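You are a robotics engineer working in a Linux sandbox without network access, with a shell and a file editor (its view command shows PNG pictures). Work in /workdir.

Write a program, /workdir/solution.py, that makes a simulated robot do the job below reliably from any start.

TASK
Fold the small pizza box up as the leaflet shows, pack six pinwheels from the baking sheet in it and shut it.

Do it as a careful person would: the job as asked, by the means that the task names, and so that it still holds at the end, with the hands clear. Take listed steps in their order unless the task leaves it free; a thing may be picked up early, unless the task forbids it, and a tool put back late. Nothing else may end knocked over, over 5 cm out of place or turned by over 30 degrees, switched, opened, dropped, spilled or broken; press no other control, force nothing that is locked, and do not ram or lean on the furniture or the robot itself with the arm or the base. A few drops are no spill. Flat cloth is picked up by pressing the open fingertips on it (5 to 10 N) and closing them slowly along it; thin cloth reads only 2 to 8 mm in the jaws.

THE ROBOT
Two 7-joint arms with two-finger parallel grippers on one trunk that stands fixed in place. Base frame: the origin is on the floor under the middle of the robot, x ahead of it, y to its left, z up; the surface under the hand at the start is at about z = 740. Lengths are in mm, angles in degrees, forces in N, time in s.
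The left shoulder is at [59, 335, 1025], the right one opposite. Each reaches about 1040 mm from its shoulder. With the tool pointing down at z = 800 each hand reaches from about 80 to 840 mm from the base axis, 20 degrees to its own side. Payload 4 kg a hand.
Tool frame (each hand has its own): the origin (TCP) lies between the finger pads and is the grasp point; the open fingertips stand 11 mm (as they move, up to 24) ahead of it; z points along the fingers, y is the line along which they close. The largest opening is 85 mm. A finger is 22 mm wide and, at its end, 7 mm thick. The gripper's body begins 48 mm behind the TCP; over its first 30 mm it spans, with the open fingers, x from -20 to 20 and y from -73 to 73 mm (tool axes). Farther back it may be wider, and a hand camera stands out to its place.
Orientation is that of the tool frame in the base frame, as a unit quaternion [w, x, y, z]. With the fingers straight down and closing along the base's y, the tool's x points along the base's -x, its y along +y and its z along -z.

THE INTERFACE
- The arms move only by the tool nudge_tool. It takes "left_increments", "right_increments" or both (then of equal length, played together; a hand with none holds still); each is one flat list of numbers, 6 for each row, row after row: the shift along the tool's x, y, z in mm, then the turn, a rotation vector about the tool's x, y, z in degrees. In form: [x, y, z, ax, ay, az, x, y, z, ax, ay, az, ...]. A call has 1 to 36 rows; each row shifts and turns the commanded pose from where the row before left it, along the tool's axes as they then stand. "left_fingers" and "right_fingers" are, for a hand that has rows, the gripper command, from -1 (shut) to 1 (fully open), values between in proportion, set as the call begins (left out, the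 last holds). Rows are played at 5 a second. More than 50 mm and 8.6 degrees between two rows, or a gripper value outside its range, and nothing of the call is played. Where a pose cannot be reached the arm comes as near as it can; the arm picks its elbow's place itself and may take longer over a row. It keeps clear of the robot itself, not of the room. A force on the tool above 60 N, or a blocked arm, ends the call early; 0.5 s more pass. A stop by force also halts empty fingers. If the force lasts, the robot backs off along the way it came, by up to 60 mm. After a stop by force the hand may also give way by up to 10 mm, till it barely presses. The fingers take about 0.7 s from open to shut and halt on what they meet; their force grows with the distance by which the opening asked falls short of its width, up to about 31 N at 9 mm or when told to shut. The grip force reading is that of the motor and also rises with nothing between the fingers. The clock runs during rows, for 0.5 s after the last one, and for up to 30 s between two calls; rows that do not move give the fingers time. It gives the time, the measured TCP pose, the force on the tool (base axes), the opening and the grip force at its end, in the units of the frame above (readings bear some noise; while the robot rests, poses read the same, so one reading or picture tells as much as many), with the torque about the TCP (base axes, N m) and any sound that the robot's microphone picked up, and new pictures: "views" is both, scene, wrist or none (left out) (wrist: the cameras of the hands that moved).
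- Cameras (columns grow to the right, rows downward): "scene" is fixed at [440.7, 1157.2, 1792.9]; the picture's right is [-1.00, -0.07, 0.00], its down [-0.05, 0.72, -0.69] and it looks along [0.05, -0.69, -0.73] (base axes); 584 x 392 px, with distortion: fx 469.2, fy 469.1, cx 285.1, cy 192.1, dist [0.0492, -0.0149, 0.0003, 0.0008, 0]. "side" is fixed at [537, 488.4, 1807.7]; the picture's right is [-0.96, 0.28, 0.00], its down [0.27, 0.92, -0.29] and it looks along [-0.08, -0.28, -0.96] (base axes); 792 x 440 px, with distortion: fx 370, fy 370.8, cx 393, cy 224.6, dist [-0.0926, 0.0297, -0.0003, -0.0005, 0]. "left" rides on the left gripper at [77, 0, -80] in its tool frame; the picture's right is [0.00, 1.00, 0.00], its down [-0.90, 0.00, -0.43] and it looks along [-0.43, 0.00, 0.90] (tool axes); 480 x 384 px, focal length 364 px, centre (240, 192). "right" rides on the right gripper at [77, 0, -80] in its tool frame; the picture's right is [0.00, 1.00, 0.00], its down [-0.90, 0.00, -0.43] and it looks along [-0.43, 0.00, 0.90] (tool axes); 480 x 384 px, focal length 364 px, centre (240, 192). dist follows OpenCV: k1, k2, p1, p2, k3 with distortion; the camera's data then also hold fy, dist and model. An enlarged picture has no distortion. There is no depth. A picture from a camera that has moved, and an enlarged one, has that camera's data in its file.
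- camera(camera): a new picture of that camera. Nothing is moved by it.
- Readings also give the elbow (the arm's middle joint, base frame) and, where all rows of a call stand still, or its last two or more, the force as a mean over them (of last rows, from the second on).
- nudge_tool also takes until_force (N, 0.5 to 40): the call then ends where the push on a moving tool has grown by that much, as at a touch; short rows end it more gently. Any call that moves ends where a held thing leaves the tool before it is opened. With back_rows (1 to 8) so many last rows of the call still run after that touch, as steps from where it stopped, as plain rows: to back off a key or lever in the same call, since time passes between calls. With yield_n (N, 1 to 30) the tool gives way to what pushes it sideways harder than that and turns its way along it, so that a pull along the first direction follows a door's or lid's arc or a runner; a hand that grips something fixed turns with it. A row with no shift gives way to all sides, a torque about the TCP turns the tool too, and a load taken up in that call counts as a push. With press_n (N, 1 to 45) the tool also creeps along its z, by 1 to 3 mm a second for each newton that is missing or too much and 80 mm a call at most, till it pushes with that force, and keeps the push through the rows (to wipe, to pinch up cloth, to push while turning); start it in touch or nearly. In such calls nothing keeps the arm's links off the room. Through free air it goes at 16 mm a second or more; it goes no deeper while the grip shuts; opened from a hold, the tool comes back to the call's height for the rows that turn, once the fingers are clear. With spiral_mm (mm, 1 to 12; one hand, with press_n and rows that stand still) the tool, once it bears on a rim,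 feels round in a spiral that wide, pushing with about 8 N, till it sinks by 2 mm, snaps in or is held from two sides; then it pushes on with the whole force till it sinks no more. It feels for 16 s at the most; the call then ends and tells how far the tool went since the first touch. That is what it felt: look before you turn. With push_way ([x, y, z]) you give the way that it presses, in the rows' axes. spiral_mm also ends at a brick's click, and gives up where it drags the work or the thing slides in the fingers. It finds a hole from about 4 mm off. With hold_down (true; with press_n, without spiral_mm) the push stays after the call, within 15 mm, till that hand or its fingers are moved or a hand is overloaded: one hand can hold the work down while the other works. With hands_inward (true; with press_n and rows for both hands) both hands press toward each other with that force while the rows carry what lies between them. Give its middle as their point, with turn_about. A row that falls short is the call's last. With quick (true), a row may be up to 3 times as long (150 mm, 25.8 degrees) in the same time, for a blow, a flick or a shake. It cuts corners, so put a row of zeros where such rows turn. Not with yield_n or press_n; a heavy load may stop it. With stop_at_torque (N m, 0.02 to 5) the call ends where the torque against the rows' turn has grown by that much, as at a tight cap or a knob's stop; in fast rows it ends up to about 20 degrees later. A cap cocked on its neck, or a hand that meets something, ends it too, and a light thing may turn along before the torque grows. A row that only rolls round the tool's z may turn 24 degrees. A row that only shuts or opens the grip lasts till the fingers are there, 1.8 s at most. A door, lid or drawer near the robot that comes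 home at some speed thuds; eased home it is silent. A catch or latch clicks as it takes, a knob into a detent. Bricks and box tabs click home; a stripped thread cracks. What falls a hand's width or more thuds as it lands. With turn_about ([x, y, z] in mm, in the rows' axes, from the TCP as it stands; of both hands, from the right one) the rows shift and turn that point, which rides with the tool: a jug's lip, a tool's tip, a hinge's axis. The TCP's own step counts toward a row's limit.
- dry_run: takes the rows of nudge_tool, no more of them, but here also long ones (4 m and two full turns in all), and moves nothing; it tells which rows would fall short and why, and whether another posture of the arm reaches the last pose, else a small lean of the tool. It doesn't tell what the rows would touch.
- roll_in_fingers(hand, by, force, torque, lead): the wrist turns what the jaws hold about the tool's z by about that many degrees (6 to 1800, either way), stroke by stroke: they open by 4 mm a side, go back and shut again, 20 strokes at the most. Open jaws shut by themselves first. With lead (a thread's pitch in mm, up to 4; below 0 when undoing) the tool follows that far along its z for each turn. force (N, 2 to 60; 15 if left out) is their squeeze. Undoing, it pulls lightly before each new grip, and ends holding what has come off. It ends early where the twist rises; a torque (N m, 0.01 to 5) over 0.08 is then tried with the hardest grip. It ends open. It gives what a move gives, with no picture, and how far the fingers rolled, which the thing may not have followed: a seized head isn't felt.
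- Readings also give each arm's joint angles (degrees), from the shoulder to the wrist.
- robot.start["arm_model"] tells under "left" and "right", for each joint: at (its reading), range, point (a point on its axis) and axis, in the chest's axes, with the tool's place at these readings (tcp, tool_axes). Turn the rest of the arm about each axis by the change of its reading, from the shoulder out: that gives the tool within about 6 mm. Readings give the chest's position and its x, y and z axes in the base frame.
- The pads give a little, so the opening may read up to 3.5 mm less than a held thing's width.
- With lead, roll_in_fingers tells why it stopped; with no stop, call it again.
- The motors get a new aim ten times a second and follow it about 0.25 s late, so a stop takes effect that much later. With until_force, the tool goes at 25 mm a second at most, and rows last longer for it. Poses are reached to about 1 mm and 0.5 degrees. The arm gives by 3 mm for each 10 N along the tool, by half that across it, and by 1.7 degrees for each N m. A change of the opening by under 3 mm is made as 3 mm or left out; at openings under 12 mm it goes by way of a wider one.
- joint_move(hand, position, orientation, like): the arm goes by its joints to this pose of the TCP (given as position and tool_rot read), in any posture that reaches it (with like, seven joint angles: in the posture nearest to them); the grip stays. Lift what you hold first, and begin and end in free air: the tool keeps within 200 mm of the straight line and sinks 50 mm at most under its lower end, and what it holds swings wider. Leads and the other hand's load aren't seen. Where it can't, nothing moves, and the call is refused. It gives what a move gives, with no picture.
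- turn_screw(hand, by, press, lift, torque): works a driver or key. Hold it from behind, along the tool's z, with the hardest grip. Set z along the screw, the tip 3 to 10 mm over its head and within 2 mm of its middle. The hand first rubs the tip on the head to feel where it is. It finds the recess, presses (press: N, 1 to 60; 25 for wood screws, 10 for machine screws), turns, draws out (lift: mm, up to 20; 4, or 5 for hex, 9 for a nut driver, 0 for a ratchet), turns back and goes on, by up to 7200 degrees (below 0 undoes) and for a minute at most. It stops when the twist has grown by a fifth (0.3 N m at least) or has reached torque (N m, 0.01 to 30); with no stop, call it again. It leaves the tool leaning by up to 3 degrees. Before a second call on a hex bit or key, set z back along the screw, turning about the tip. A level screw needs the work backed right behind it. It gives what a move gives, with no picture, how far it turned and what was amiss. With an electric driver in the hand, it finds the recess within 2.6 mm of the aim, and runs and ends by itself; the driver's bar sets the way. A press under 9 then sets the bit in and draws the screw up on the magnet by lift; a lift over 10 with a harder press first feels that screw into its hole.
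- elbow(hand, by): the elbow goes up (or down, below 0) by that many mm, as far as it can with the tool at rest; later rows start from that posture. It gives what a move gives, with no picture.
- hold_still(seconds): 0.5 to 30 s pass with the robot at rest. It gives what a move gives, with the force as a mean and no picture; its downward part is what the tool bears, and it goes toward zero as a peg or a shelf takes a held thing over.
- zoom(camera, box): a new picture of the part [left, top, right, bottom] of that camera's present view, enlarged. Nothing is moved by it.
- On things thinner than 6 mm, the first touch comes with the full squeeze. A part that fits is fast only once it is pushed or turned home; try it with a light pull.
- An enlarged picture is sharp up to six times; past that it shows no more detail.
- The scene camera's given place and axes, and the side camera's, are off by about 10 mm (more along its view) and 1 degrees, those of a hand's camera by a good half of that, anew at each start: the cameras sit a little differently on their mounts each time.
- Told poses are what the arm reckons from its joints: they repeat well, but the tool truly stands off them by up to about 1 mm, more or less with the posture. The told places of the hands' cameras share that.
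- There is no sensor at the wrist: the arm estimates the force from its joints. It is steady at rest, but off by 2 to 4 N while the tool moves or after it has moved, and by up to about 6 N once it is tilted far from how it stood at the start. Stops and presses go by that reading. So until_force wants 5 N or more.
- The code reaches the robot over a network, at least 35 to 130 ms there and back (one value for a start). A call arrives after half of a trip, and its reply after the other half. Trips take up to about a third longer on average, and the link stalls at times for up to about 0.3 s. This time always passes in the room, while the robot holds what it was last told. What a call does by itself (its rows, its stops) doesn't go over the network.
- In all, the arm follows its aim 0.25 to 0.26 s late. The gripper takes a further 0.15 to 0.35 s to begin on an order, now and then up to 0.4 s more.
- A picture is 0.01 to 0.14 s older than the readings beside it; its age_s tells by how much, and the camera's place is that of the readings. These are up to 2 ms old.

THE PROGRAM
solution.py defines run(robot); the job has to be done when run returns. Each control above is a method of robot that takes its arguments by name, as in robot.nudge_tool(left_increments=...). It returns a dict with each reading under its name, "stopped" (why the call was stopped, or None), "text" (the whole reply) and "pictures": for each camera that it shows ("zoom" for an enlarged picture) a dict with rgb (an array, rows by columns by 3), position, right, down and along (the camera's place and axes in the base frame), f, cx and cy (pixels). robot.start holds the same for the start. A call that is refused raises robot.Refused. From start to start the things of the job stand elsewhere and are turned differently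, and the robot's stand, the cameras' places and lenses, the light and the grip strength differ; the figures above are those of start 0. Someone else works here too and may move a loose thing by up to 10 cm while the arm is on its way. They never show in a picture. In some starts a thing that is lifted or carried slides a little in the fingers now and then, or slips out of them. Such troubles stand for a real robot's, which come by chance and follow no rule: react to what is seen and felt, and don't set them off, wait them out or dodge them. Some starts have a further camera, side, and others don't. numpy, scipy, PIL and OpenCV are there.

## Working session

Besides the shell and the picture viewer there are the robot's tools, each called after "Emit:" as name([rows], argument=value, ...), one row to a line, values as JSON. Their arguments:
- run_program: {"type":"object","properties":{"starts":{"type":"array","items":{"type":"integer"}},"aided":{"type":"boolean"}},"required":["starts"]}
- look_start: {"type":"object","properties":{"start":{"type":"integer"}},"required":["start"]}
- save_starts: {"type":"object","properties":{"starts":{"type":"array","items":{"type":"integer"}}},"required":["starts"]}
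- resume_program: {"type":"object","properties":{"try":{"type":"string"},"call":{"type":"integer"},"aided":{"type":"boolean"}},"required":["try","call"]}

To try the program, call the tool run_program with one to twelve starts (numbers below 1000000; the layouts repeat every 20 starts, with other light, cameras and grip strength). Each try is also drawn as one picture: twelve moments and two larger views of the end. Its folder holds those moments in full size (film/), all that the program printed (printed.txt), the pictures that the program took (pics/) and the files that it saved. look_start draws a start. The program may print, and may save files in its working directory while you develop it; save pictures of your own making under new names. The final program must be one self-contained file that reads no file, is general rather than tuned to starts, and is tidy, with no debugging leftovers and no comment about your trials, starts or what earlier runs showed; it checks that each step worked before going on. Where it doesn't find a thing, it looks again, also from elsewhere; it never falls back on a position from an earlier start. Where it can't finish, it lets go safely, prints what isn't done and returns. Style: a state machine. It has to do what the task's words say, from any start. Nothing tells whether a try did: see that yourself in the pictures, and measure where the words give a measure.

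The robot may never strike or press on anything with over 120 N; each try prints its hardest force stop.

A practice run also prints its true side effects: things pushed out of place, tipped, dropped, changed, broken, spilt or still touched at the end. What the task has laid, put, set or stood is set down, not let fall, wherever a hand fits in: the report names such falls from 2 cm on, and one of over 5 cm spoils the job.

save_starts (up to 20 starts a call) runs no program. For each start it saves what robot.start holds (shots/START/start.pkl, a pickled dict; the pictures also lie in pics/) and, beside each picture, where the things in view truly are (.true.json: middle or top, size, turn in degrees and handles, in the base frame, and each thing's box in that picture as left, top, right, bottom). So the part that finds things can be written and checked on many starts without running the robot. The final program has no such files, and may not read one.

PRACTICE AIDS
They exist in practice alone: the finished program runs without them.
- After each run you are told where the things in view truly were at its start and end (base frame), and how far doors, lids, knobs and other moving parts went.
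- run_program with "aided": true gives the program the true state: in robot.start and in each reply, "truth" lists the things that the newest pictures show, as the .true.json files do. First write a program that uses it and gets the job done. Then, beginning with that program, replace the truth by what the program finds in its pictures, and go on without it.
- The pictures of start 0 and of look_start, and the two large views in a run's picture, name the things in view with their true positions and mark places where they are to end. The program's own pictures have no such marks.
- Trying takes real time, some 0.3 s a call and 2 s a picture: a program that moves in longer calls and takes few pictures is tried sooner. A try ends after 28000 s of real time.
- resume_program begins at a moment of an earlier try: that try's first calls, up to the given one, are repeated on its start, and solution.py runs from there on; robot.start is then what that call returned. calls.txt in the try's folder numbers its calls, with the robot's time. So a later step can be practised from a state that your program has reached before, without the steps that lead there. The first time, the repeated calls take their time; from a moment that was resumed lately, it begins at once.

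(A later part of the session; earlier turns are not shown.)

View /tmp/a.png

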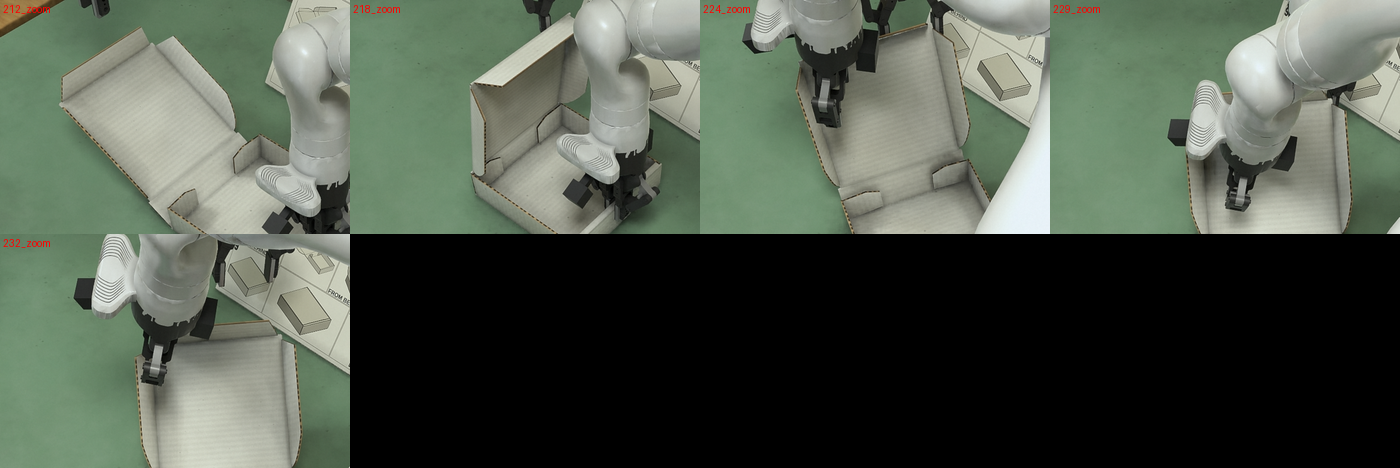

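```bash
cd /workdir; ls; wc dev/*
```

```text
dev
pics
runs
shots
solution.py
start0
    2    10   115 dev/f.sh
   49   138  2665 dev/kin.py
    4    39   234 dev/last.sh
   72   217  3523 dev/lib0.py
  286   983 17044 dev/lib1.py
   15    42   605 dev/m.py
   17    45   915 dev/rect.py
  445  1474 25101 total
```

```bash
cd /workdir; cat dev/lib1.py
```

```text
import numpy as np, math, json, builtins
from scipy.spatial.transform import Rotation as Rot
A=lambda *x: np.array(x,float)
def qR(q): return Rot.from_quat([q[1],q[2],q[3],q[0]]).as_matrix()
def rz(a): return Rot.from_euler('z',a,degrees=True).as_matrix()
DOWN=np.diag([-1.,1,-1])
TIP=A(0,0,24)
def att(a): return Rot.from_rotvec([-a[1],a[0],0],degrees=True).as_matrix()@rz(a[2])@DOWN
def unatt(R,near):
    up=-R[:,2]; s=math.hypot(up[0],up[1]); k=math.degrees(math.atan2(s,up[2]))/max(s,1e-9)
    a=A(up[0]*k,up[1]*k,0); M=Rot.from_rotvec([-a[1],a[0],0],degrees=True).as_matrix().T@R@DOWN
    r=math.degrees(math.atan2(M[1,0],M[0,0])); a[2]=near+(r-near+180)%360-180; return a
_LOG=open('log.txt','w')
def print(*a):
    builtins.print(*a,file=_LOG); _LOG.flush()
SH={'left side':'LS','right side':'RS','left front ear':'LFE','right front ear':'RFE','left back ear':'LBE','right back ear':'RBE','front wall':'FW','wall top':'WT','inner wall':'IW','back wall':'BW','lid':'LID','left lid wing':'LW','right lid wing':'RW','lid flap':'FL'}
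L,R_='left','right'
class Spy:
    def __init__(s,r): s._r=r; s.start=r.start; s.n=0; s.Refused=r.Refused
    def __getattr__(s,k):
        f=getattr(s._r,k)
        def g(**kw):
            x=f(**kw); s.n+=1
            odd={a:b for a,b in x.items() if not a.startswith(('left','right','chest','time','text','pictures','truth','stop'))}
            tx=[l for l in x['text'].split('\n') if not l.startswith(('left_','right_','chest','time_s','left joints','right joints','stops so')) and 'as much as was asked' not in l and 'held thing left' not in l]
            if k not in('camera','zoom') and (odd or tx): print('  call',s.n,odd,str(tx)[:260])
            return x
        return g
class Bot:
    def __init__(s,robot):
        s.r=Spy(robot); s.last=robot.start; s.cmd={}; s.seen={}; s.cams={k:v for k,v in robot.start['pictures'].items() if k in('scene','side')}
        for h in(L,R_):
            q7=s.last[h+'_joint angles'][6]
            s.sync(h,(145-q7)*(1 if h==L else -1))
        s.T(); s.frame()
    def T(s):
        t=s.last.get('truth') or []
        if isinstance(t,dict): t=t['things']
        s.seen={x['name'].replace('small pizza box ',''):x for x in t}; return s.seen
    def frame(s):
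        B=s.T().get('small pizza box')
        if B:
            s.o=A(*B['centre'][:2],740); s.yaw=B['yaw']
    def W(s,p): return s.o+rz(s.yaw)@A(*p)
    def B(s,p): return rz(-s.yaw)@(p-s.o)
    def Wa(s,a): return A(*(rz(s.yaw)@A(a[0],a[1],0))[:2],a[2]+s.yaw)
    def sync(s,h,near=None):
        s.cmd[h]=(A(*s.last[h+'_position']),unatt(qR(s.last[h+'_tool_rot']),s.cmd[h][1][2] if near is None else near))
    def at(s,h,pt=TIP): return s.B(s.cmd[h][0]+att(s.cmd[h][1])@pt)
    def path(s,h,ways,pt=TIP,step=40,astep=8):
        p,a=s.cmd[h]; x=p+att(a)@pt; out=[]
        for w in ways:
            x1=s.W(w[:3]); a1=s.Wa(w[3:]) if len(w)>3 else a
            ang=np.linalg.norm(a1-a)*1.03
            n=max(1,math.ceil(max((np.linalg.norm(x1-x)+math.radians(ang)*np.linalg.norm(pt)*.5)/step,ang/astep)))
            for k in range(1,n+1):
                ak=a+(a1-a)*k/n; out.append((x+(x1-x)*k/n-att(ak)@pt,ak))
            x,a=x1,a1
        return out
    def play(s,paths,quiet=0,**kw):
        n=max(len(p) for p in paths.values())
        for i in range(0,n,36):
            arg={}
            for h,path in paths.items():
                p,a=s.cmd[h]; R=att(a); inc=[]
                for k in range(i,min(n,i+36)):
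                    q,a=path[min(k,len(path)-1)]; S=att(a)
                    inc+=list(R.T@(q-p))+list(Rot.from_matrix(R.T@S).as_rotvec(degrees=True))
                    p,R=q,S
                arg[h+'_increments']=[float(x) for x in inc]; s.cmd[h]=(p,a)
            k2=dict(kw)
            if i+36<n: k2.pop('views',None)
            s.last=s.r.nudge_tool(**arg,**k2)
            if s.last['stopped']:
                pass
                for h in paths: s.sync(h)
                if 'passed its limit' in s.last['stopped']: raise RuntimeError('force')
                if 'held thing left' in s.last['stopped']:
                    import re
                    k=i+int(re.search(r'row (\d+)',s.last['stopped']).group(1))
                    return s.play({h:p[min(k,len(p)-1):] for h,p in paths.items()},quiet,**kw)
                break
        for h in paths:
            e=np.linalg.norm(s.cmd[h][0]-s.last[h+'_position'])
            if e>10 and not quiet: print('SHORT',h,round(e,1),s.last[h+'_joint angles'],s.last[h+'_force'])
            if e>30 and not quiet: raise RuntimeError('short')
        return s.last
    def go(s,h,*ways,pt=TIP,step=40,astep=8,f=None,**kw):
        if f is not None: kw[h+'_fingers']=f
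        return s.play({h:s.path(h,ways,pt,step,astep)},**kw)
    def grip(s,h,f,n=4): return s.play({h:[s.cmd[h]]*n},**{h+'_fingers':f})
    def touch(s,h,pt=TIP,depth=15,force=6):
        x=s.at(h,pt); s.go(h,x-A(0,0,depth),pt=pt,step=1.5,until_force=force); return s.at(h,pt)[2]
    def hold(s,h,force):
        s.touch(h,depth=25)
        s.play({h:[s.cmd[h]]*10},press_n=force,hold_down=True,push_way=[float(x) for x in att(s.cmd[h][1]).T@A(0,0,-1)])
    def free(s,h,up=30):
        s.go(h,s.at(h)+A(0,0,up)); s.sync(h)
    def tr(s):
        T=s.T(); t=''
        b=T.get('small pizza box')
        if b: t+='box %d,%d,%d y%d t%d '%(*b['centre'],b['yaw'],b['tilt'])
        for n,k in SH.items():
            x=T.get(n)
            if x and abs(x['now'])>1.6: t+='%s=%g '%(k,x['now'])
        return t
    def ang(s,n): return s.T()[n]['now']
    def sh(s,h,tag=''):
        e=rz(-s.yaw)@(A(*s.last[h+'_position'])-s.cmd[h][0]); F=rz(-s.yaw)@A(*s.last[h+'_force'])
        print(tag,h[0],'e %.1f %.1f %.1f'%tuple(e),'F %.1f %.1f %.1f'%tuple(F),'g',s.last[h+'_finger_gap'],'|',s.tr())
    def snap(s,c=(0,0,30),size=260,cam='scene'):
        p=s.cams.get(cam) or s.cams.setdefault(cam,s.r.camera(camera=cam)['pictures'][cam])
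        d=s.W(c)-p['position']; z=d@p['along']; x=p['cx']+p['f']*(d@p['right'])/z; y=p['cy']+p['f']*(d@p['down'])/z; w=p['f']*size/z
        H,W_=p['rgb'].shape[:2]
        s.last2=s.r.zoom(camera=cam,box=[int(max(0,x-w)),int(max(0,y-w*.66)),int(min(W_,x+w)),int(min(H,y+w*.66))])
def tipz(g): return 24-(56.9-math.sqrt(57.15**2-(g/2-4.9)**2))*13/13.9
def fcmd(g): return g/42.5-1
def pad(gap,roll,n):
    """tool point: inner tip edge of the finger that stands on side n"""
    y=rz(roll)@A(0,1,0); return A(0,gap/2*np.sign(y[:2]@n),tipz(gap))
def way(b,h,d): return [float(x) for x in att(b.cmd[h][1]).T@rz(b.yaw)@A(*d)]
def meas(b,h,pt=TIP): return b.B(A(*b.last[h+'_position'])+qR(b.last[h+'_tool_rot'])@pt)
def force(b,h): return rz(-b.yaw)@A(*b.last[h+'_force'])
def show(b,h,pt,tag): print(tag,'t%.0f'%b.last['time_s'],'x %.1f %.1f %.1f'%tuple(meas(b,h,pt)),'F %.1f %.1f %.1f'%tuple(force(b,h)),b.tr())
def scoop(b,h,edge,n,roll,gap=60,N=16,lean=5,rise=28,side=(0,0),out=8,high=60):
    n=A(*n); edge=A(*edge); pt=pad(gap,roll,n); a0=A(*(lean*n+side),roll)
    P=lambda d,z:(*(edge+n*d),z,*a0)
    for k in range(4):
        b.go(h,P(out,high),P(out,8),pt=pt,f=fcmd(gap))
        z=b.touch(h,pt)
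        b.go(h,P(2,z-1.5),pt=pt,step=2)
        w=way(b,h,(*-n*.97,-.25))
        b.play({h:[b.cmd[h]]*6},press_n=9,push_way=w,quiet=1)
        b.play({h:[b.cmd[h]]*6},press_n=N,push_way=w,quiet=1); show(b,h,pt,'press z0=%.1f'%z)
        ok=(meas(b,h,pt)[:2]-edge)@n>-12 and force(b,h)[:2]@n>N-6
        if ok:
            w=way(b,h,(*-n,0))
            b.go(h,b.at(h,pt)+A(0,0,rise+3),pt=pt,step=1.2,press_n=N,push_way=w,quiet=1); show(b,h,pt,'up')
            ok=force(b,h)[:2]@n>5
        x=meas(b,h,pt); d=(x[:2]-edge)@n
        b.go(h,b.at(h,pt)+A(*((8-d)*n),0 if ok else 10),pt=pt,step=8,quiet=1); b.sync(h); show(b,h,pt,'back')
        if ok: return x
        b.frame()
    raise RuntimeError('scoop')
def overfold(b,h,hinge,n,Lp,roll,angle,lean2=(0,0),gap=60,dwell=7,r=None,lean=5,a_from=12,up=60):
    n=A(*n); hinge=A(*hinge); pt=pad(gap,roll,n); r=r or Lp-12; a0=A(*(lean*n),roll)
    P=lambda d,z,a=a0:(*(hinge+n*d),z,*a)
    def arc(a):
        t=math.radians(a); k=min(1,max(0,(a-70)/50)); att_=a0+k*A(*lean2,0)
        if a<80: return P(Lp*math.cos(t)+1.5*math.sin(t)-5*(80-a)/70,max(2,1.5+Lp*math.sin(t)-(Lp-r)),att_)
        return P(r*math.cos(t)+1.5*math.sin(t),1.5+r*math.sin(t)-1.5*math.cos(t),att_)
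    b.go(h,P(Lp+8,15),P(Lp+8,2),pt=pt,step=10,f=fcmd(gap))
    b.go(h,*[arc(a) for a in list(range(a_from,angle,7))+[angle]],pt=pt,step=8); show(b,h,pt,'over')
    b.last=b.r.hold_still(seconds=dwell)
    b.go(h,*[arc(a) for a in range(angle-12,int(angle*.55)-12,-12)],pt=pt,step=12)
    x=b.at(h,pt); b.go(h,x+A(*(4*n),0),x+A(*(4*n),up),pt=pt); print('set',b.tr())
def fold_panel(b,h,hinge,n,Lp,roll,angle,lean2=(0,0),**kw):
    scoop(b,h,A(*hinge)+A(*n)*Lp,n,roll); b.frame()
    overfold(b,h,hinge,n,Lp,roll,angle,lean2,**kw); b.frame()
def fold_ear(b,h,su,sv,roll,lean,angle=152,r=40,side=83,dwell=7):
    """su: side (+-1), sv: end (+-1); a shut finger, upright, circles the ear's hinge"""
    z=16; u0=96.5+(z+12)/math.tan(math.radians(side))
    def P(a,off=0,z=z):
        t=math.radians(a); e=A(-su*math.sin(t),sv*math.cos(t)); nrm=A(su*math.cos(t),sv*math.sin(t))
        X=(rz(roll)@A(1,0,0))[:2]; Y=(rz(roll)@A(0,1,0))[:2]
        half=max(11*abs(nrm@X)+6.5*abs(nrm@Y),6.5*abs(nrm@X)+13*abs(nrm@Y))
        return (*(A(su*u0,sv*98.2)+r*e+nrm*(1.5+half+off)),z,*lean,roll)
    b.go(h,P(0,8,100),P(0,8),f=-1)
    b.go(h,*[P(a) for a in list(range(0,angle,10))+[angle]],step=9); b.sh(h,'ear over')
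    b.last=b.r.hold_still(seconds=dwell)
    b.go(h,*[P(a) for a in range(angle-15,70,-15)],P(75,3),P(75,3,100),step=16); print('set',b.tr())
def dirn(a): return A(-math.cos(math.radians(a)),math.sin(math.radians(a)))
def chain(al,ph,r):
    return A(-101.6,1.5)+49.1*dirn(al)+6.6*dirn(al+ph/2)+r*dirn(al+ph)+1.5*dirn(al+ph-90)
def repush(b,h,su,roll,v=-70):
    P=lambda d,z:(su*(96.5+d),v,z,0,-5,roll)
    b.go(h,P(28,100),P(28,38),P(12,38),step=10); b.last=b.r.hold_still(seconds=1); show(b,h,TIP,'repush'); b.go(h,P(28,38),P(28,100),step=15)
def front_up(b,h,u,roll,gap=60):
    scoop(b,h,(u,-204),(0,-1),roll,gap=gap,N=15,rise=36); b.frame()
    overfold(b,h,(u,-150.7),(0,-1),53.3,roll,116,lean2=(0,-8),a_from=8); b.frame()
    scoop(b,h,(u,-152.5),(0,-1),roll,gap=76,N=15,rise=32,out=34,high=80); b.frame()
def roll_over(b,h,u,roll):
    gap=76; pt=pad(gap,roll,A(0,-1))
    T=lambda v,z,l:(u,v,z,0,-l,roll)
    b.go(h,T(-162,20,10),T(-160,3,10),pt=pt,step=10,f=fcmd(gap))
    w=[]
    for a in range(10,90,6):
        t=math.radians(a); l=min(45,10+max(0,a-20)*.7); k=min(1,a/30)
        c=A(-101.6,1.5)+50*dirn(a)+1.5*dirn(a-90)
        d=dirn(max(a,90-l))
        x=c-13*d+A(4*max(0,1-a/60),0); w.append(T(x[0],max(3,x[1]),l))
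    b.go(h,*w,T(-103,37,45),pt=pt,step=8); show(b,h,pt,'FW'); b.snap((0,-100,30),160)
    for gap in (62,49,36):
        b.grip(h,fcmd(gap),3); pt=pad(gap,roll,A(0,-1)); b.go(h,T(-103,37,45),pt=pt,step=4); show(b,h,pt,'g%d'%gap)
    for z,l in ((36,37),(35,29),(31,21),(27,11),(25,0)):
        b.go(h,T(-103.5,z,l),pt=pt,step=3,astep=3); show(b,h,pt,'B3')
    T=lambda z,l:(u,-103,z,0,-l,roll)
    b.snap((0,-100,30),160)
    for g in (24,14,0):
        ptt=pad(max(g,9),roll,A(0,-1))
        b.play({h:b.path(h,[T(24,0)],ptt)+b.path(h,[T(24,0)],ptt)[-1:]*4},**{h+'_fingers':fcmd(g)}); show(b,h,ptt,'B4 g%s f%s %s'%(b.last[h+'_finger_gap'],b.last[h+'_finger_force'],[l for l in b.last['text'].split('\n') if 'ound' in l or 'click' in l]))
    b.snap((0,-100,30),160)
    b.grip(h,fcmd(30)); show(b,h,ptt,'open')
    b.go(h,(u,-98,120),views='both'); show(b,h,ptt,'up')
def snd(b): return [l for l in b.last['text'].split('\n') if 'ound' in l or 'click' in l]
UU=A(1,0,0)
def dv(a): return A(0,math.cos(math.radians(a)),math.sin(math.radians(a)))
def lidf(g,lam=0): return A(0,101.4,1.5)+49.1*dv(g),dv(g+lam),dv(g+lam+90)
def pose(p,z,x,near):
    z=z/np.linalg.norm(z); x=x-z*(x@z); x/=np.linalg.norm(x)
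    return (*p,*unatt(np.c_[x,np.cross(z,x),z],near))
def raise_lid(b,h=L,roll=180,u=0):
    n=A(0,1); gap=60; pt=pad(gap,roll,n); P=lambda v,z,l=5:(u,v,z,0,l,roll)
    b.go(h,P(392,60),P(392,8),pt=pt,f=fcmd(gap)); z=b.touch(h,pt)
    b.go(h,P(386,z-1.5),pt=pt,step=2)
    b.play({h:[b.cmd[h]]*8},press_n=10,push_way=way(b,h,(0,-.97,-.25)),quiet=1); show(b,h,pt,'press')
    b.go(h,b.at(h,pt)+A(0,0,22),pt=pt,step=1.2,press_n=9,push_way=way(b,h,(0,-1,0)),quiet=1); show(b,h,pt,'up')
    x=b.at(h,pt); b.go(h,(*x,0,42,roll),pt=pt,astep=4,quiet=1); show(b,h,pt,'lean')
    b.go(h,x+A(0,-6,4),pt=pt,step=2,quiet=1); show(b,h,pt,'in'); b.sync(h)
    def arc(g):
        l=min(42,85-g); return (*(A(u,101.4,1.5)+282.6*dv(g)-1.5*dv(g+90)-16*dv(90-l)),0,l,roll)
    b.go(h,*[arc(g) for g in range(10,93,4)],pt=pt,step=20); show(b,h,pt,'raised'); b.snap((0,150,120),300)
    b.last=b.r.hold_still(seconds=4)
    b.go(h,*[arc(g) for g in range(86,53,-4)],pt=pt,step=20)
    b.go(h,b.at(h,pt)+60*dv(54),pt=pt,views='both'); show(b,h,pt,'left')
def twist_wing(b,h,su,g,angle=126,r=27,s=150,g1=40):
    r0=180 if su>0 else 0
    def P(a,s=s,r=r,g=None,g0=g):
        H,e,nn=lidf(g or g0+(g1-g0)*min(1,a/40))
        t=math.radians(a); w=su*UU*math.cos(t)+nn*math.sin(t); tau=math.radians(45*a/120)
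        return pose(H+su*92.7*UU+s*e+r*w,-(e*math.cos(tau)+w*math.sin(tau)),w,r0-su*a)
    x=P(0,250); b.go(h,(*x[:2],300,0,30,r0),x,f=fcmd(70)); b.go(h,P(0,s+5),step=20); b.grip(h,fcmd(6),5); show(b,h,TIP,'fork g%s %s'%(b.last[h+'_finger_gap'],b.last[h+'_joint angles']))
    for a0 in range(0,angle,42):
        b.go(h,*[P(a) for a in range(a0+6,min(angle,a0+42)+1,6)],astep=6); show(b,h,TIP,'tw')
    b.snap((0,200,100),260); b.last=b.r.hold_still(seconds=5)
    a1=int(angle*.55)
    b.go(h,*[P(a,g=g1+(g-g1)*(angle-a)/(angle-a1)) for a in range(angle-8,a1,-8)]); show(b,h,TIP,'back')
    b.grip(h,fcmd(20)); b.sync(h); x=P(a1,s+60,r+40,g); b.go(h,x,(*x[:2],300,0,30,x[5]),views='both'); show(b,h,TIP,'set')
def twist_flap(b,h,g,angle=120,roll=180,u=0):
    def P(a,g,r=11):
        H,e,nn=lidf(g); t=math.radians(a); w=e*math.cos(t)+nn*math.sin(t)
        return pose(H+u*UU+193*e+r*w,-w,UU if roll==180 else -UU,roll)
    x=P(10,g,80); b.go(h,(*x[:2],300,0,30,roll),x,f=fcmd(70)); b.go(h,P(10,g,16),step=20); b.grip(h,fcmd(6),5); show(b,h,TIP,'fork g%s'%b.last[h+'_finger_gap'])
    G=lambda a: g+(24-g)*min(1,a/90)
    for a0 in range(0,angle,42):
        b.go(h,*[P(a,G(a)) for a in range(max(12,a0+6),min(angle,a0+42)+1,6)],astep=6); show(b,h,TIP,'tw %s'%b.last[h+'_joint angles'])
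    b.snap((0,200,100),260); b.last=b.r.hold_still(seconds=5)
    a1=int(angle*.55)
    b.go(h,*[P(a,24+(g-24)*(angle-a)/(angle-a1)) for a in range(angle-8,a1,-8)]); show(b,h,TIP,'back')
    b.grip(h,fcmd(24)); b.sync(h); b.go(h,P(a1,g,110),views='both'); show(b,h,TIP,'set')
def pinch_fw(b,h,roll,u=0,z=20):
    b.go(h,(u,-98.3,90,0,0,roll),f=fcmd(36)); b.go(h,(u,-98.3,z+3,0,0,roll),step=15); b.grip(h,-1,5); show(b,h,TIP,'pinch g%s'%b.last[h+'_finger_gap'])
    return z+3
def tip_back(b,h=L,roll=180,T=88,slide=60):
    z=pinch_fw(b,h,roll)
    def P(t):
        return (*(A(0,101.4-slide*t/T,1.5-.8*min(1,t/10))-199.7*dv(-t)+(z-1.5)*dv(90-t)),0,t,roll)
    for t0 in range(0,T,22):
        b.go(h,*[P(t) for t in range(t0+2,t0+23,2)],step=10); show(b,h,TIP,'tilt %s'%b.last[h+'_joint angles'])
    b.snap((0,100,100),300); b.last=b.r.hold_still(seconds=4)
    b.go(h,*[(*(A(*P(t)[:3])-A(0,slide*(1-t/T),0)),0,t,roll) for t in range(T-4,-1,-4)],step=16); show(b,h,TIP,'down')
    b.grip(h,fcmd(36)); b.sync(h); b.go(h,b.at(h)+A(0,0,90),views='both'); show(b,h,TIP,'up')
def corner(su,D,lu,lv,s,gap=60,out=0,back=0,th=55,wing=97):
    """pose (of TCP) with one finger on the lid's back and the other on the wing"""
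    H,e,nn=lidf(min(D,90),max(0,D-90)); roll=180+th if su>0 else -th
    R=att((lu,lv,roll)); sy=np.sign(su*R[0,1])
    I=[R@A(x,-sy*gap/2,tipz(gap)) for x in(-11,11)]; O=[R@A(x,sy*gap/2,tipz(gap)) for x in(-11,11)]
    i=max(I,key=lambda p:p@nn); o=min(O,key=lambda p:su*p[0])
    p=H+s*e-(1.5+back)*nn-i; r=(p+o-H)@nn+back
    p[0]=su*(94.2-r*math.sin(math.radians(wing-90))+out)-o[0]
    return (*p,lu,lv,roll)
Z0=A(0,0,0)
def both(b,ws,step=10,astep=5,**kw):
    P={L:[],R_:[]}; keep=dict(b.cmd)
    for wl,wr in ws:
        for k in range(1,30):
            pl,pr=b.path(L,[wl],Z0,step,astep),b.path(R_,[wr],Z0,step,astep); n=max(len(pl),len(pr)); break
        for h,w in((L,wl),(R_,wr)):
            p0,a0=b.cmd[h]; p1,a1=b.W(w[:3]),b.Wa(w[3:])
            P[h]+=[(p0+(p1-p0)*k/n,a0+(a1-a0)*k/n) for k in range(1,n+1)]; b.cmd[h]=(p1,a1)
    b.cmd=keep; return b.play(P,**kw)
def flap_v(lam,lean,gap=60,fl=104,out=0,up=0):
    H,e,nn=lidf(90,lam); R=att((0,-lean,0)); I=R@A(0,gap/2,tipz(gap)); O=R@A(0,-gap/2,tipz(gap))
    t=math.radians(fl); w=e*math.cos(t)+nn*math.sin(t); m=e*math.sin(t)-nn*math.cos(t); C=H+193*e
    M=np.array([nn[1:],m[1:]]); y=np.linalg.solve(M,[(H-I)@nn-1.5-up,(C-O)@m+1.5+out])
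    return (0,*y,0,-lean,0)
```

```bash
cd /workdir; cat runs/033_start7/solution.py | sed -n '/^def run/,$p'; echo -----; cat runs/039_start7/solution.py | sed -n '/^def run/,$p'; echo ----; sed -n '/^def run/,$p' solution.py; cat runs/040_start7/log.txt 2>/dev/null | head -50; ls runs/040_start7; cat dev/f.sh dev/last.sh dev/m.py dev/rect.py dev/kin.py; nproc; free -g
```

```text
def run(robot):
    b=Bot(robot); h=R_; u=0; roll=0
    b.sync(h)
    T=lambda z,l,v=-103.5:(u,v,z,0,-l,roll)
    ptt=pad(36,roll,A(0,-1))
    S=lambda t: show(b,h,ptt,'%s g%s f%s'%(t,b.last[h+'_finger_gap'],b.last[h+'_finger_force']))
    b.go(h,T(25,0),pt=ptt,step=3); S('low')
    b.grip(h,fcmd(27),3); ptt=pad(27,roll,A(0,-1)); b.go(h,T(23,0),pt=ptt); S('27')
    b.go(h,T(23,-12,-109),pt=ptt,astep=2); S('-12')
    b.grip(h,-1,4); ptt=pad(b.last[h+'_finger_gap'],roll,A(0,-1)); b.go(h,T(23,-12,-109),pt=ptt); S('shut')
    for l in (-8,-4,0,4):
        ptt=pad(b.last[h+'_finger_gap'],roll,A(0,-1))
        b.go(h,T(23,l,-103.5+min(0,l)*.46),pt=ptt,astep=1.5); S('lean%d'%l)
        if b.last[h+'_finger_gap']<11: break
    b.grip(h,fcmd(16),4); S('relax'); b.sync(h); ptt=pad(9.2,roll,A(0,-1))
    b.go(h,T(19,0),pt=ptt); b.grip(h,-1,5); S('shut')
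    for l in (-5,-10,-15):
        b.go(h,T(17,l,-103.5+l*.3),pt=ptt,astep=1.5); S('lean%d'%l)
    b.go(h,T(19,0),pt=ptt,astep=2); S('0')
    b.grip(h,fcmd(30)); S('open'); b.sync(h)
    b.go(h,(u,-98,120,0,0,0)); S('up')
-----
def run(robot):
    b=Bot(robot); g=29
    b.go(R_,(0,-98,140,0,0,0)); pinch_fw(b,R_,0)
    twist_wing(b,L,1,g); b.frame()
    twist_wing(b,L,-1,g); b.frame()
    twist_flap(b,L,g)
    b.snap((0,200,100),260)
----
def run(robot):
    b=Bot(robot); g=29
    x=corner(1,g,0,55,250,out=30,back=32)
    b.go(L,(100,330,300,0,20,200),(*x[:2],260,*x[3:]),x,pt=Z0,f=fcmd(60))
    b.go(L,corner(1,g,0,55,158,out=30,back=32),pt=Z0,step=20); show(b,L,TIP,'under')
    b.go(L,*[corner(1,D,8*(D-30)/70,min(55,90-D+(D-30)*.28),158,out=22) for D in range(30,103,4)],pt=Z0,step=15); show(b,L,TIP,'raised'); b.snap((0,100,100),260)
    b.grip(R_,fcmd(40)); b.sync(R_); b.go(R_,(0,-98,100))
    x=corner(-1,102,-8,-14,250,out=25,back=12)
    b.go(R_,(-120,-60,260,-8,-14,-55),x,pt=Z0,f=fcmd(60)); b.go(R_,corner(-1,102,-8,-14,158,out=25,back=12),pt=Z0,step=20); show(b,R_,TIP,'R in')
    def C(D,out=0):
        k=(D-102)/40; s=158-30*min(k,1)
        return corner(1,D,8,8-8*min(k,1),s,out=out),corner(-1,D,-8,-14-10*min(k,1),s,out=out)
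    both(b,[C(102,22),C(102)],step=5); show(b,L,TIP,'wings'); b.snap((0,100,100),260)
    for D0 in (102,114,126,138):
        both(b,[C(D) for D in range(D0+3,D0+13,3)]); show(b,L,TIP,'D%d'%(D0+12))
    b.snap((0,100,100),260)
    both(b,[C(150,12)]); show(b,L,TIP,'out')
    l,r=C(150,12); both(b,[((*(A(*l[:3])+A(0,30,100)),*l[3:]),(*(A(*r[:3])+A(0,30,100)),*r[3:]))],step=20,views='both'); show(b,L,TIP,'off'); b.snap((0,100,100),260)
under t443 x 102.4 289.5 77.5 F -0.3 0.0 -3.3 box 461,120,742 y0 t0 LS=88.8 RS=88.8 FW=89.6 WT=79.6 IW=100.8 RW=67.7 FL=66.6 
raised t451 x 93.4 61.6 198.8 F -0.5 1.0 -2.1 box 461,119,742 y0 t0 LS=88.8 RS=88.8 FW=89.7 WT=79.7 IW=100.8 LID=10.3 RW=67.7 FL=66.5 
R in t459 x -96.9 75.8 196.5 F -1.3 1.8 2.6 box 422,37,743 y-20 t1 LS=88.8 LBE=87.6 RBE=87.6 BW=65.8 LID=5.6 LW=69.7 RW=67.7 FL=141.1 
wings t461 x 71.6 61.0 197.6 F 1.1 0.3 -1.3 box 387,27,748 y-30 t4 LS=88.8 LBE=87.3 RBE=87.3 BW=62.7 LID=3.4 LW=67.9 RW=67.8 FL=73 
D114 t462 x 72.0 33.8 179.3 F -1.7 0.1 -1.1 box 360,3,747 y-34 t2 LS=88.8 LBE=87.2 RBE=87.3 BW=61.3 LID=3.5 LW=67.9 RW=67.8 FL=72.8 
D126 t464 x 72.3 11.9 156.8 F 0.4 0.8 0.6 box 336,-26,748 y-38 t3 LS=88.8 LBE=86.9 RBE=87.2 BW=56.4 LID=2.6 LW=67.9 RW=67.8 FL=72.4 
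D138 t465 x 72.6 -3.0 130.8 F 1.1 2.0 -1.2 box 299,-54,746 y-44 t3 LS=88.8 LBE=86.8 RBE=87.2 BW=44.7 LW=67.9 RW=67.8 FL=72.4 
D150 t467 x 73.7 -17.0 107.7 F 1.1 3.4 0.1 box 274,-71,746 y-47 t3 LS=88.8 LBE=86.7 RBE=87.1 BW=38.1 LW=67.9 RW=67.8 FL=72.3 
out t468 x 85.4 -17.3 107.4 F -0.5 1.5 0.8 box 274,-71,746 y-47 t3 LS=88.8 LBE=86.7 RBE=87.1 BW=35.3 LW=67.9 RW=67.8 FL=72.2 
off t470 x 85.2 14.7 207.8 F -0.5 0.2 -1.5 box 274,-71,746 y-47 t3 LS=88.8 LBE=86.7 RBE=87.1 BW=35.3 LW=67.9 RW=67.8 FL=72.2 
calls.txt
film
film.png
log.txt
pics
printed.txt
solution.py
#!/bin/bash
/workdir/dev/last.sh $1 $2 2>&1| sed 's/[LR][FB]E=[-0-9.]* //g; s/\(FW\|WT\|IW\|LS\|RS\)=[-0-9.]* //g'
#!/bin/bash
# last.sh [cols scale] : log and zoom montage of the newest run
d=$(ls -d /workdir/runs/* | tail -1); echo $d; cat $d/log.txt; rm -f /tmp/a.png
if [ -n "$1" ]; then /workdir/dev/m.py /tmp/a.png $1 $2 $d/pics/*zoom.png; fi
#!/usr/bin/env python3
# montage: m.py out cols scale files...
import sys
from PIL import Image, ImageDraw
out,cols,sc=sys.argv[1],int(sys.argv[2]),float(sys.argv[3])
fs=sys.argv[4:]
ims=[Image.open(f).convert('RGB') for f in fs]
w=max(i.size[0] for i in ims);h=max(i.size[1] for i in ims)
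w2,h2=int(w*sc),int(h*sc)
W=Image.new('RGB',(w2*cols,h2*((len(ims)+cols-1)//cols)))
for j,im in enumerate(ims):
    im=im.resize((int(im.size[0]*sc),int(im.size[1]*sc)),Image.LANCZOS)
    ImageDraw.Draw(im).text((3,3),fs[j].split('/')[-1][:-4],fill=(255,0,0))
    W.paste(im,((j%cols)*w2,(j//cols)*h2))
W.save(out)
import numpy as np, json, cv2, sys
from PIL import Image
def load(f):
    c=json.load(open(f[:-4]+'.json')); c['rgb']=np.array(Image.open(f).convert('RGB')); return c
def proj(c,P):
    d=P-np.array(c['position']); x=d@np.array(c['right']); y=d@np.array(c['down']); z=d@np.array(c['along'])
    x=x/z;y=y/z
    if c.get('dist') is not None:
        k1,k2,p1,p2,k3=c['dist']; r2=x*x+y*y; g=1+k1*r2+k2*r2*r2+k3*r2**3
        x,y=x*g+2*p1*x*y+p2*(r2+2*x*x), y*g+p1*(r2+2*y*y)+2*p2*x*y
    return np.stack([c['cx']+c['f']*x,c['cy']+c.get('fy',c['f'])*y],-1)
def rect(c,o,yaw,ur,vr,s,z=743):
    a=np.radians(yaw); U=np.array([np.cos(a),np.sin(a),0]);V=np.array([-np.sin(a),np.cos(a),0])
    u=np.arange(ur[0],ur[1],1/s);v=np.arange(vr[0],vr[1],1/s)
    P=np.array([o[0],o[1],z])+u[:,None,None]*U+v[None,:,None]*V
    m=(proj(c,P)-0.5).astype(np.float32)
    return cv2.remap(c['rgb'],m[...,0],m[...,1],cv2.INTER_CUBIC)
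import numpy as np, pickle
from scipy.spatial.transform import Rotation as Rot
from scipy.optimize import least_squares
def rz(a): return Rot.from_euler('z',a,degrees=True).as_matrix()
def ry(a): return Rot.from_euler('y',a,degrees=True).as_matrix()
def rx(a): return Rot.from_euler('x',a,degrees=True).as_matrix()
DOWN=np.diag([-1.,1,-1])
S=pickle.load(open('/workdir/shots/7/start.pkl','rb'))
class Arm:
    def __init__(s,h):
        m=S['arm_model'][h]; s.h=h
        s.at=np.array(m['at']); s.rng=np.array(m['range']); s.pt=np.array(m['point'])+[0,0,1025]; s.ax=np.array(m['axis'])
        s.tcp=np.array(m['tcp'])+[0,0,1025]; s.R0=np.array(m['tool_axes']).T
        s.ax/=np.linalg.norm(s.ax,axis=1)[:,None]
        s.K=[np.array([[0,-a[2],a[1]],[a[2],0,-a[0]],[-a[1],a[0],0]]) for a in s.ax]
    def fk(s,q):
        R=np.eye(3);t=np.zeros(3);P=[];A=[]
        for i in range(7):
            P.append(R@s.pt[i]+t);A.append(R@s.ax[i])
            a=np.radians(q[i]-s.at[i]); K=s.K[i]; E=np.eye(3)+np.sin(a)*K+(1-np.cos(a))*K@K
            t=t+R@(s.pt[i]-E@s.pt[i]); R=R@E
        return R@s.tcp+t,R@s.R0,np.array(P),np.array(A)
    def ik(s,p,R,q0=None,free7=True,iters=60,elbow=1.0):
        q=np.array(s.at if q0 is None else q0,float)
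        lo,hi=s.rng[:,0]+3,s.rng[:,1]-3
        for it in range(iters):
            x,X,P,A=s.fk(q)
            e=np.r_[p-x,200*Rot.from_matrix(R@X.T).as_rotvec()]
            J=np.vstack([np.cross(A,x-P).T,200*A.T])
            n=np.linalg.norm(e)
            Ji=J.T@np.linalg.inv(J@J.T+100*np.eye(6))
            dq=Ji@(e*min(1,80/max(n,1e-9)))
            g=np.zeros(7); g[:3]=np.cross(A[:3],P[3]-P[:3])@np.array([0,.25 if s.h=='left' else -.25,1])/420*.3*elbow
            g[5]-=np.sign(q[5])*max(0,abs(q[5])-100)/60
            if it<iters-12: dq+=(np.eye(7)-Ji@J)@g
            q=q+np.degrees(dq); q7=q[6]; q=np.clip(q,lo,hi)
            if free7: q[6]=q7
        x,X,P,A=s.fk(q)
        err=np.linalg.norm(np.r_[p-x,200*Rot.from_matrix(R@X.T).as_rotvec()])
        q[6]=(q[6]+180)%360-180
        return q,err,P
ARM={h:Arm(h) for h in('left','right')}
if __name__=='__main__':
    np.set_printoptions(suppress=True,precision=0,linewidth=150)
    print(ARM['left'].fk([-8.2, 84.3, -116.4, 74.6, 86.5, 117.3, 175.4])[0],'555 141 912')
    print(ARM['right'].fk([22.9, 34.5, -39.3, 106.7, 47.9, 17.3, 70.7])[0],'398 143 910')
    for h,pts in (('left',[(300,200),(300,50),(450,200),(600,200),(650,50),(450,450),(450,-50),(350,550)]),('right',[(300,200),(300,0),(450,200),(600,100),(450,-50),(450,-300)])):
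        for x,y in pts:
            q,e,P=ARM[h].ik(np.array([x,y,764.]),DOWN); print(h,x,y,q,round(e,1),P[3])
2
               total        used        free      shared  buff/cache   available
Mem:               3           0           3           0           0           3
Swap:              0           0           0
```

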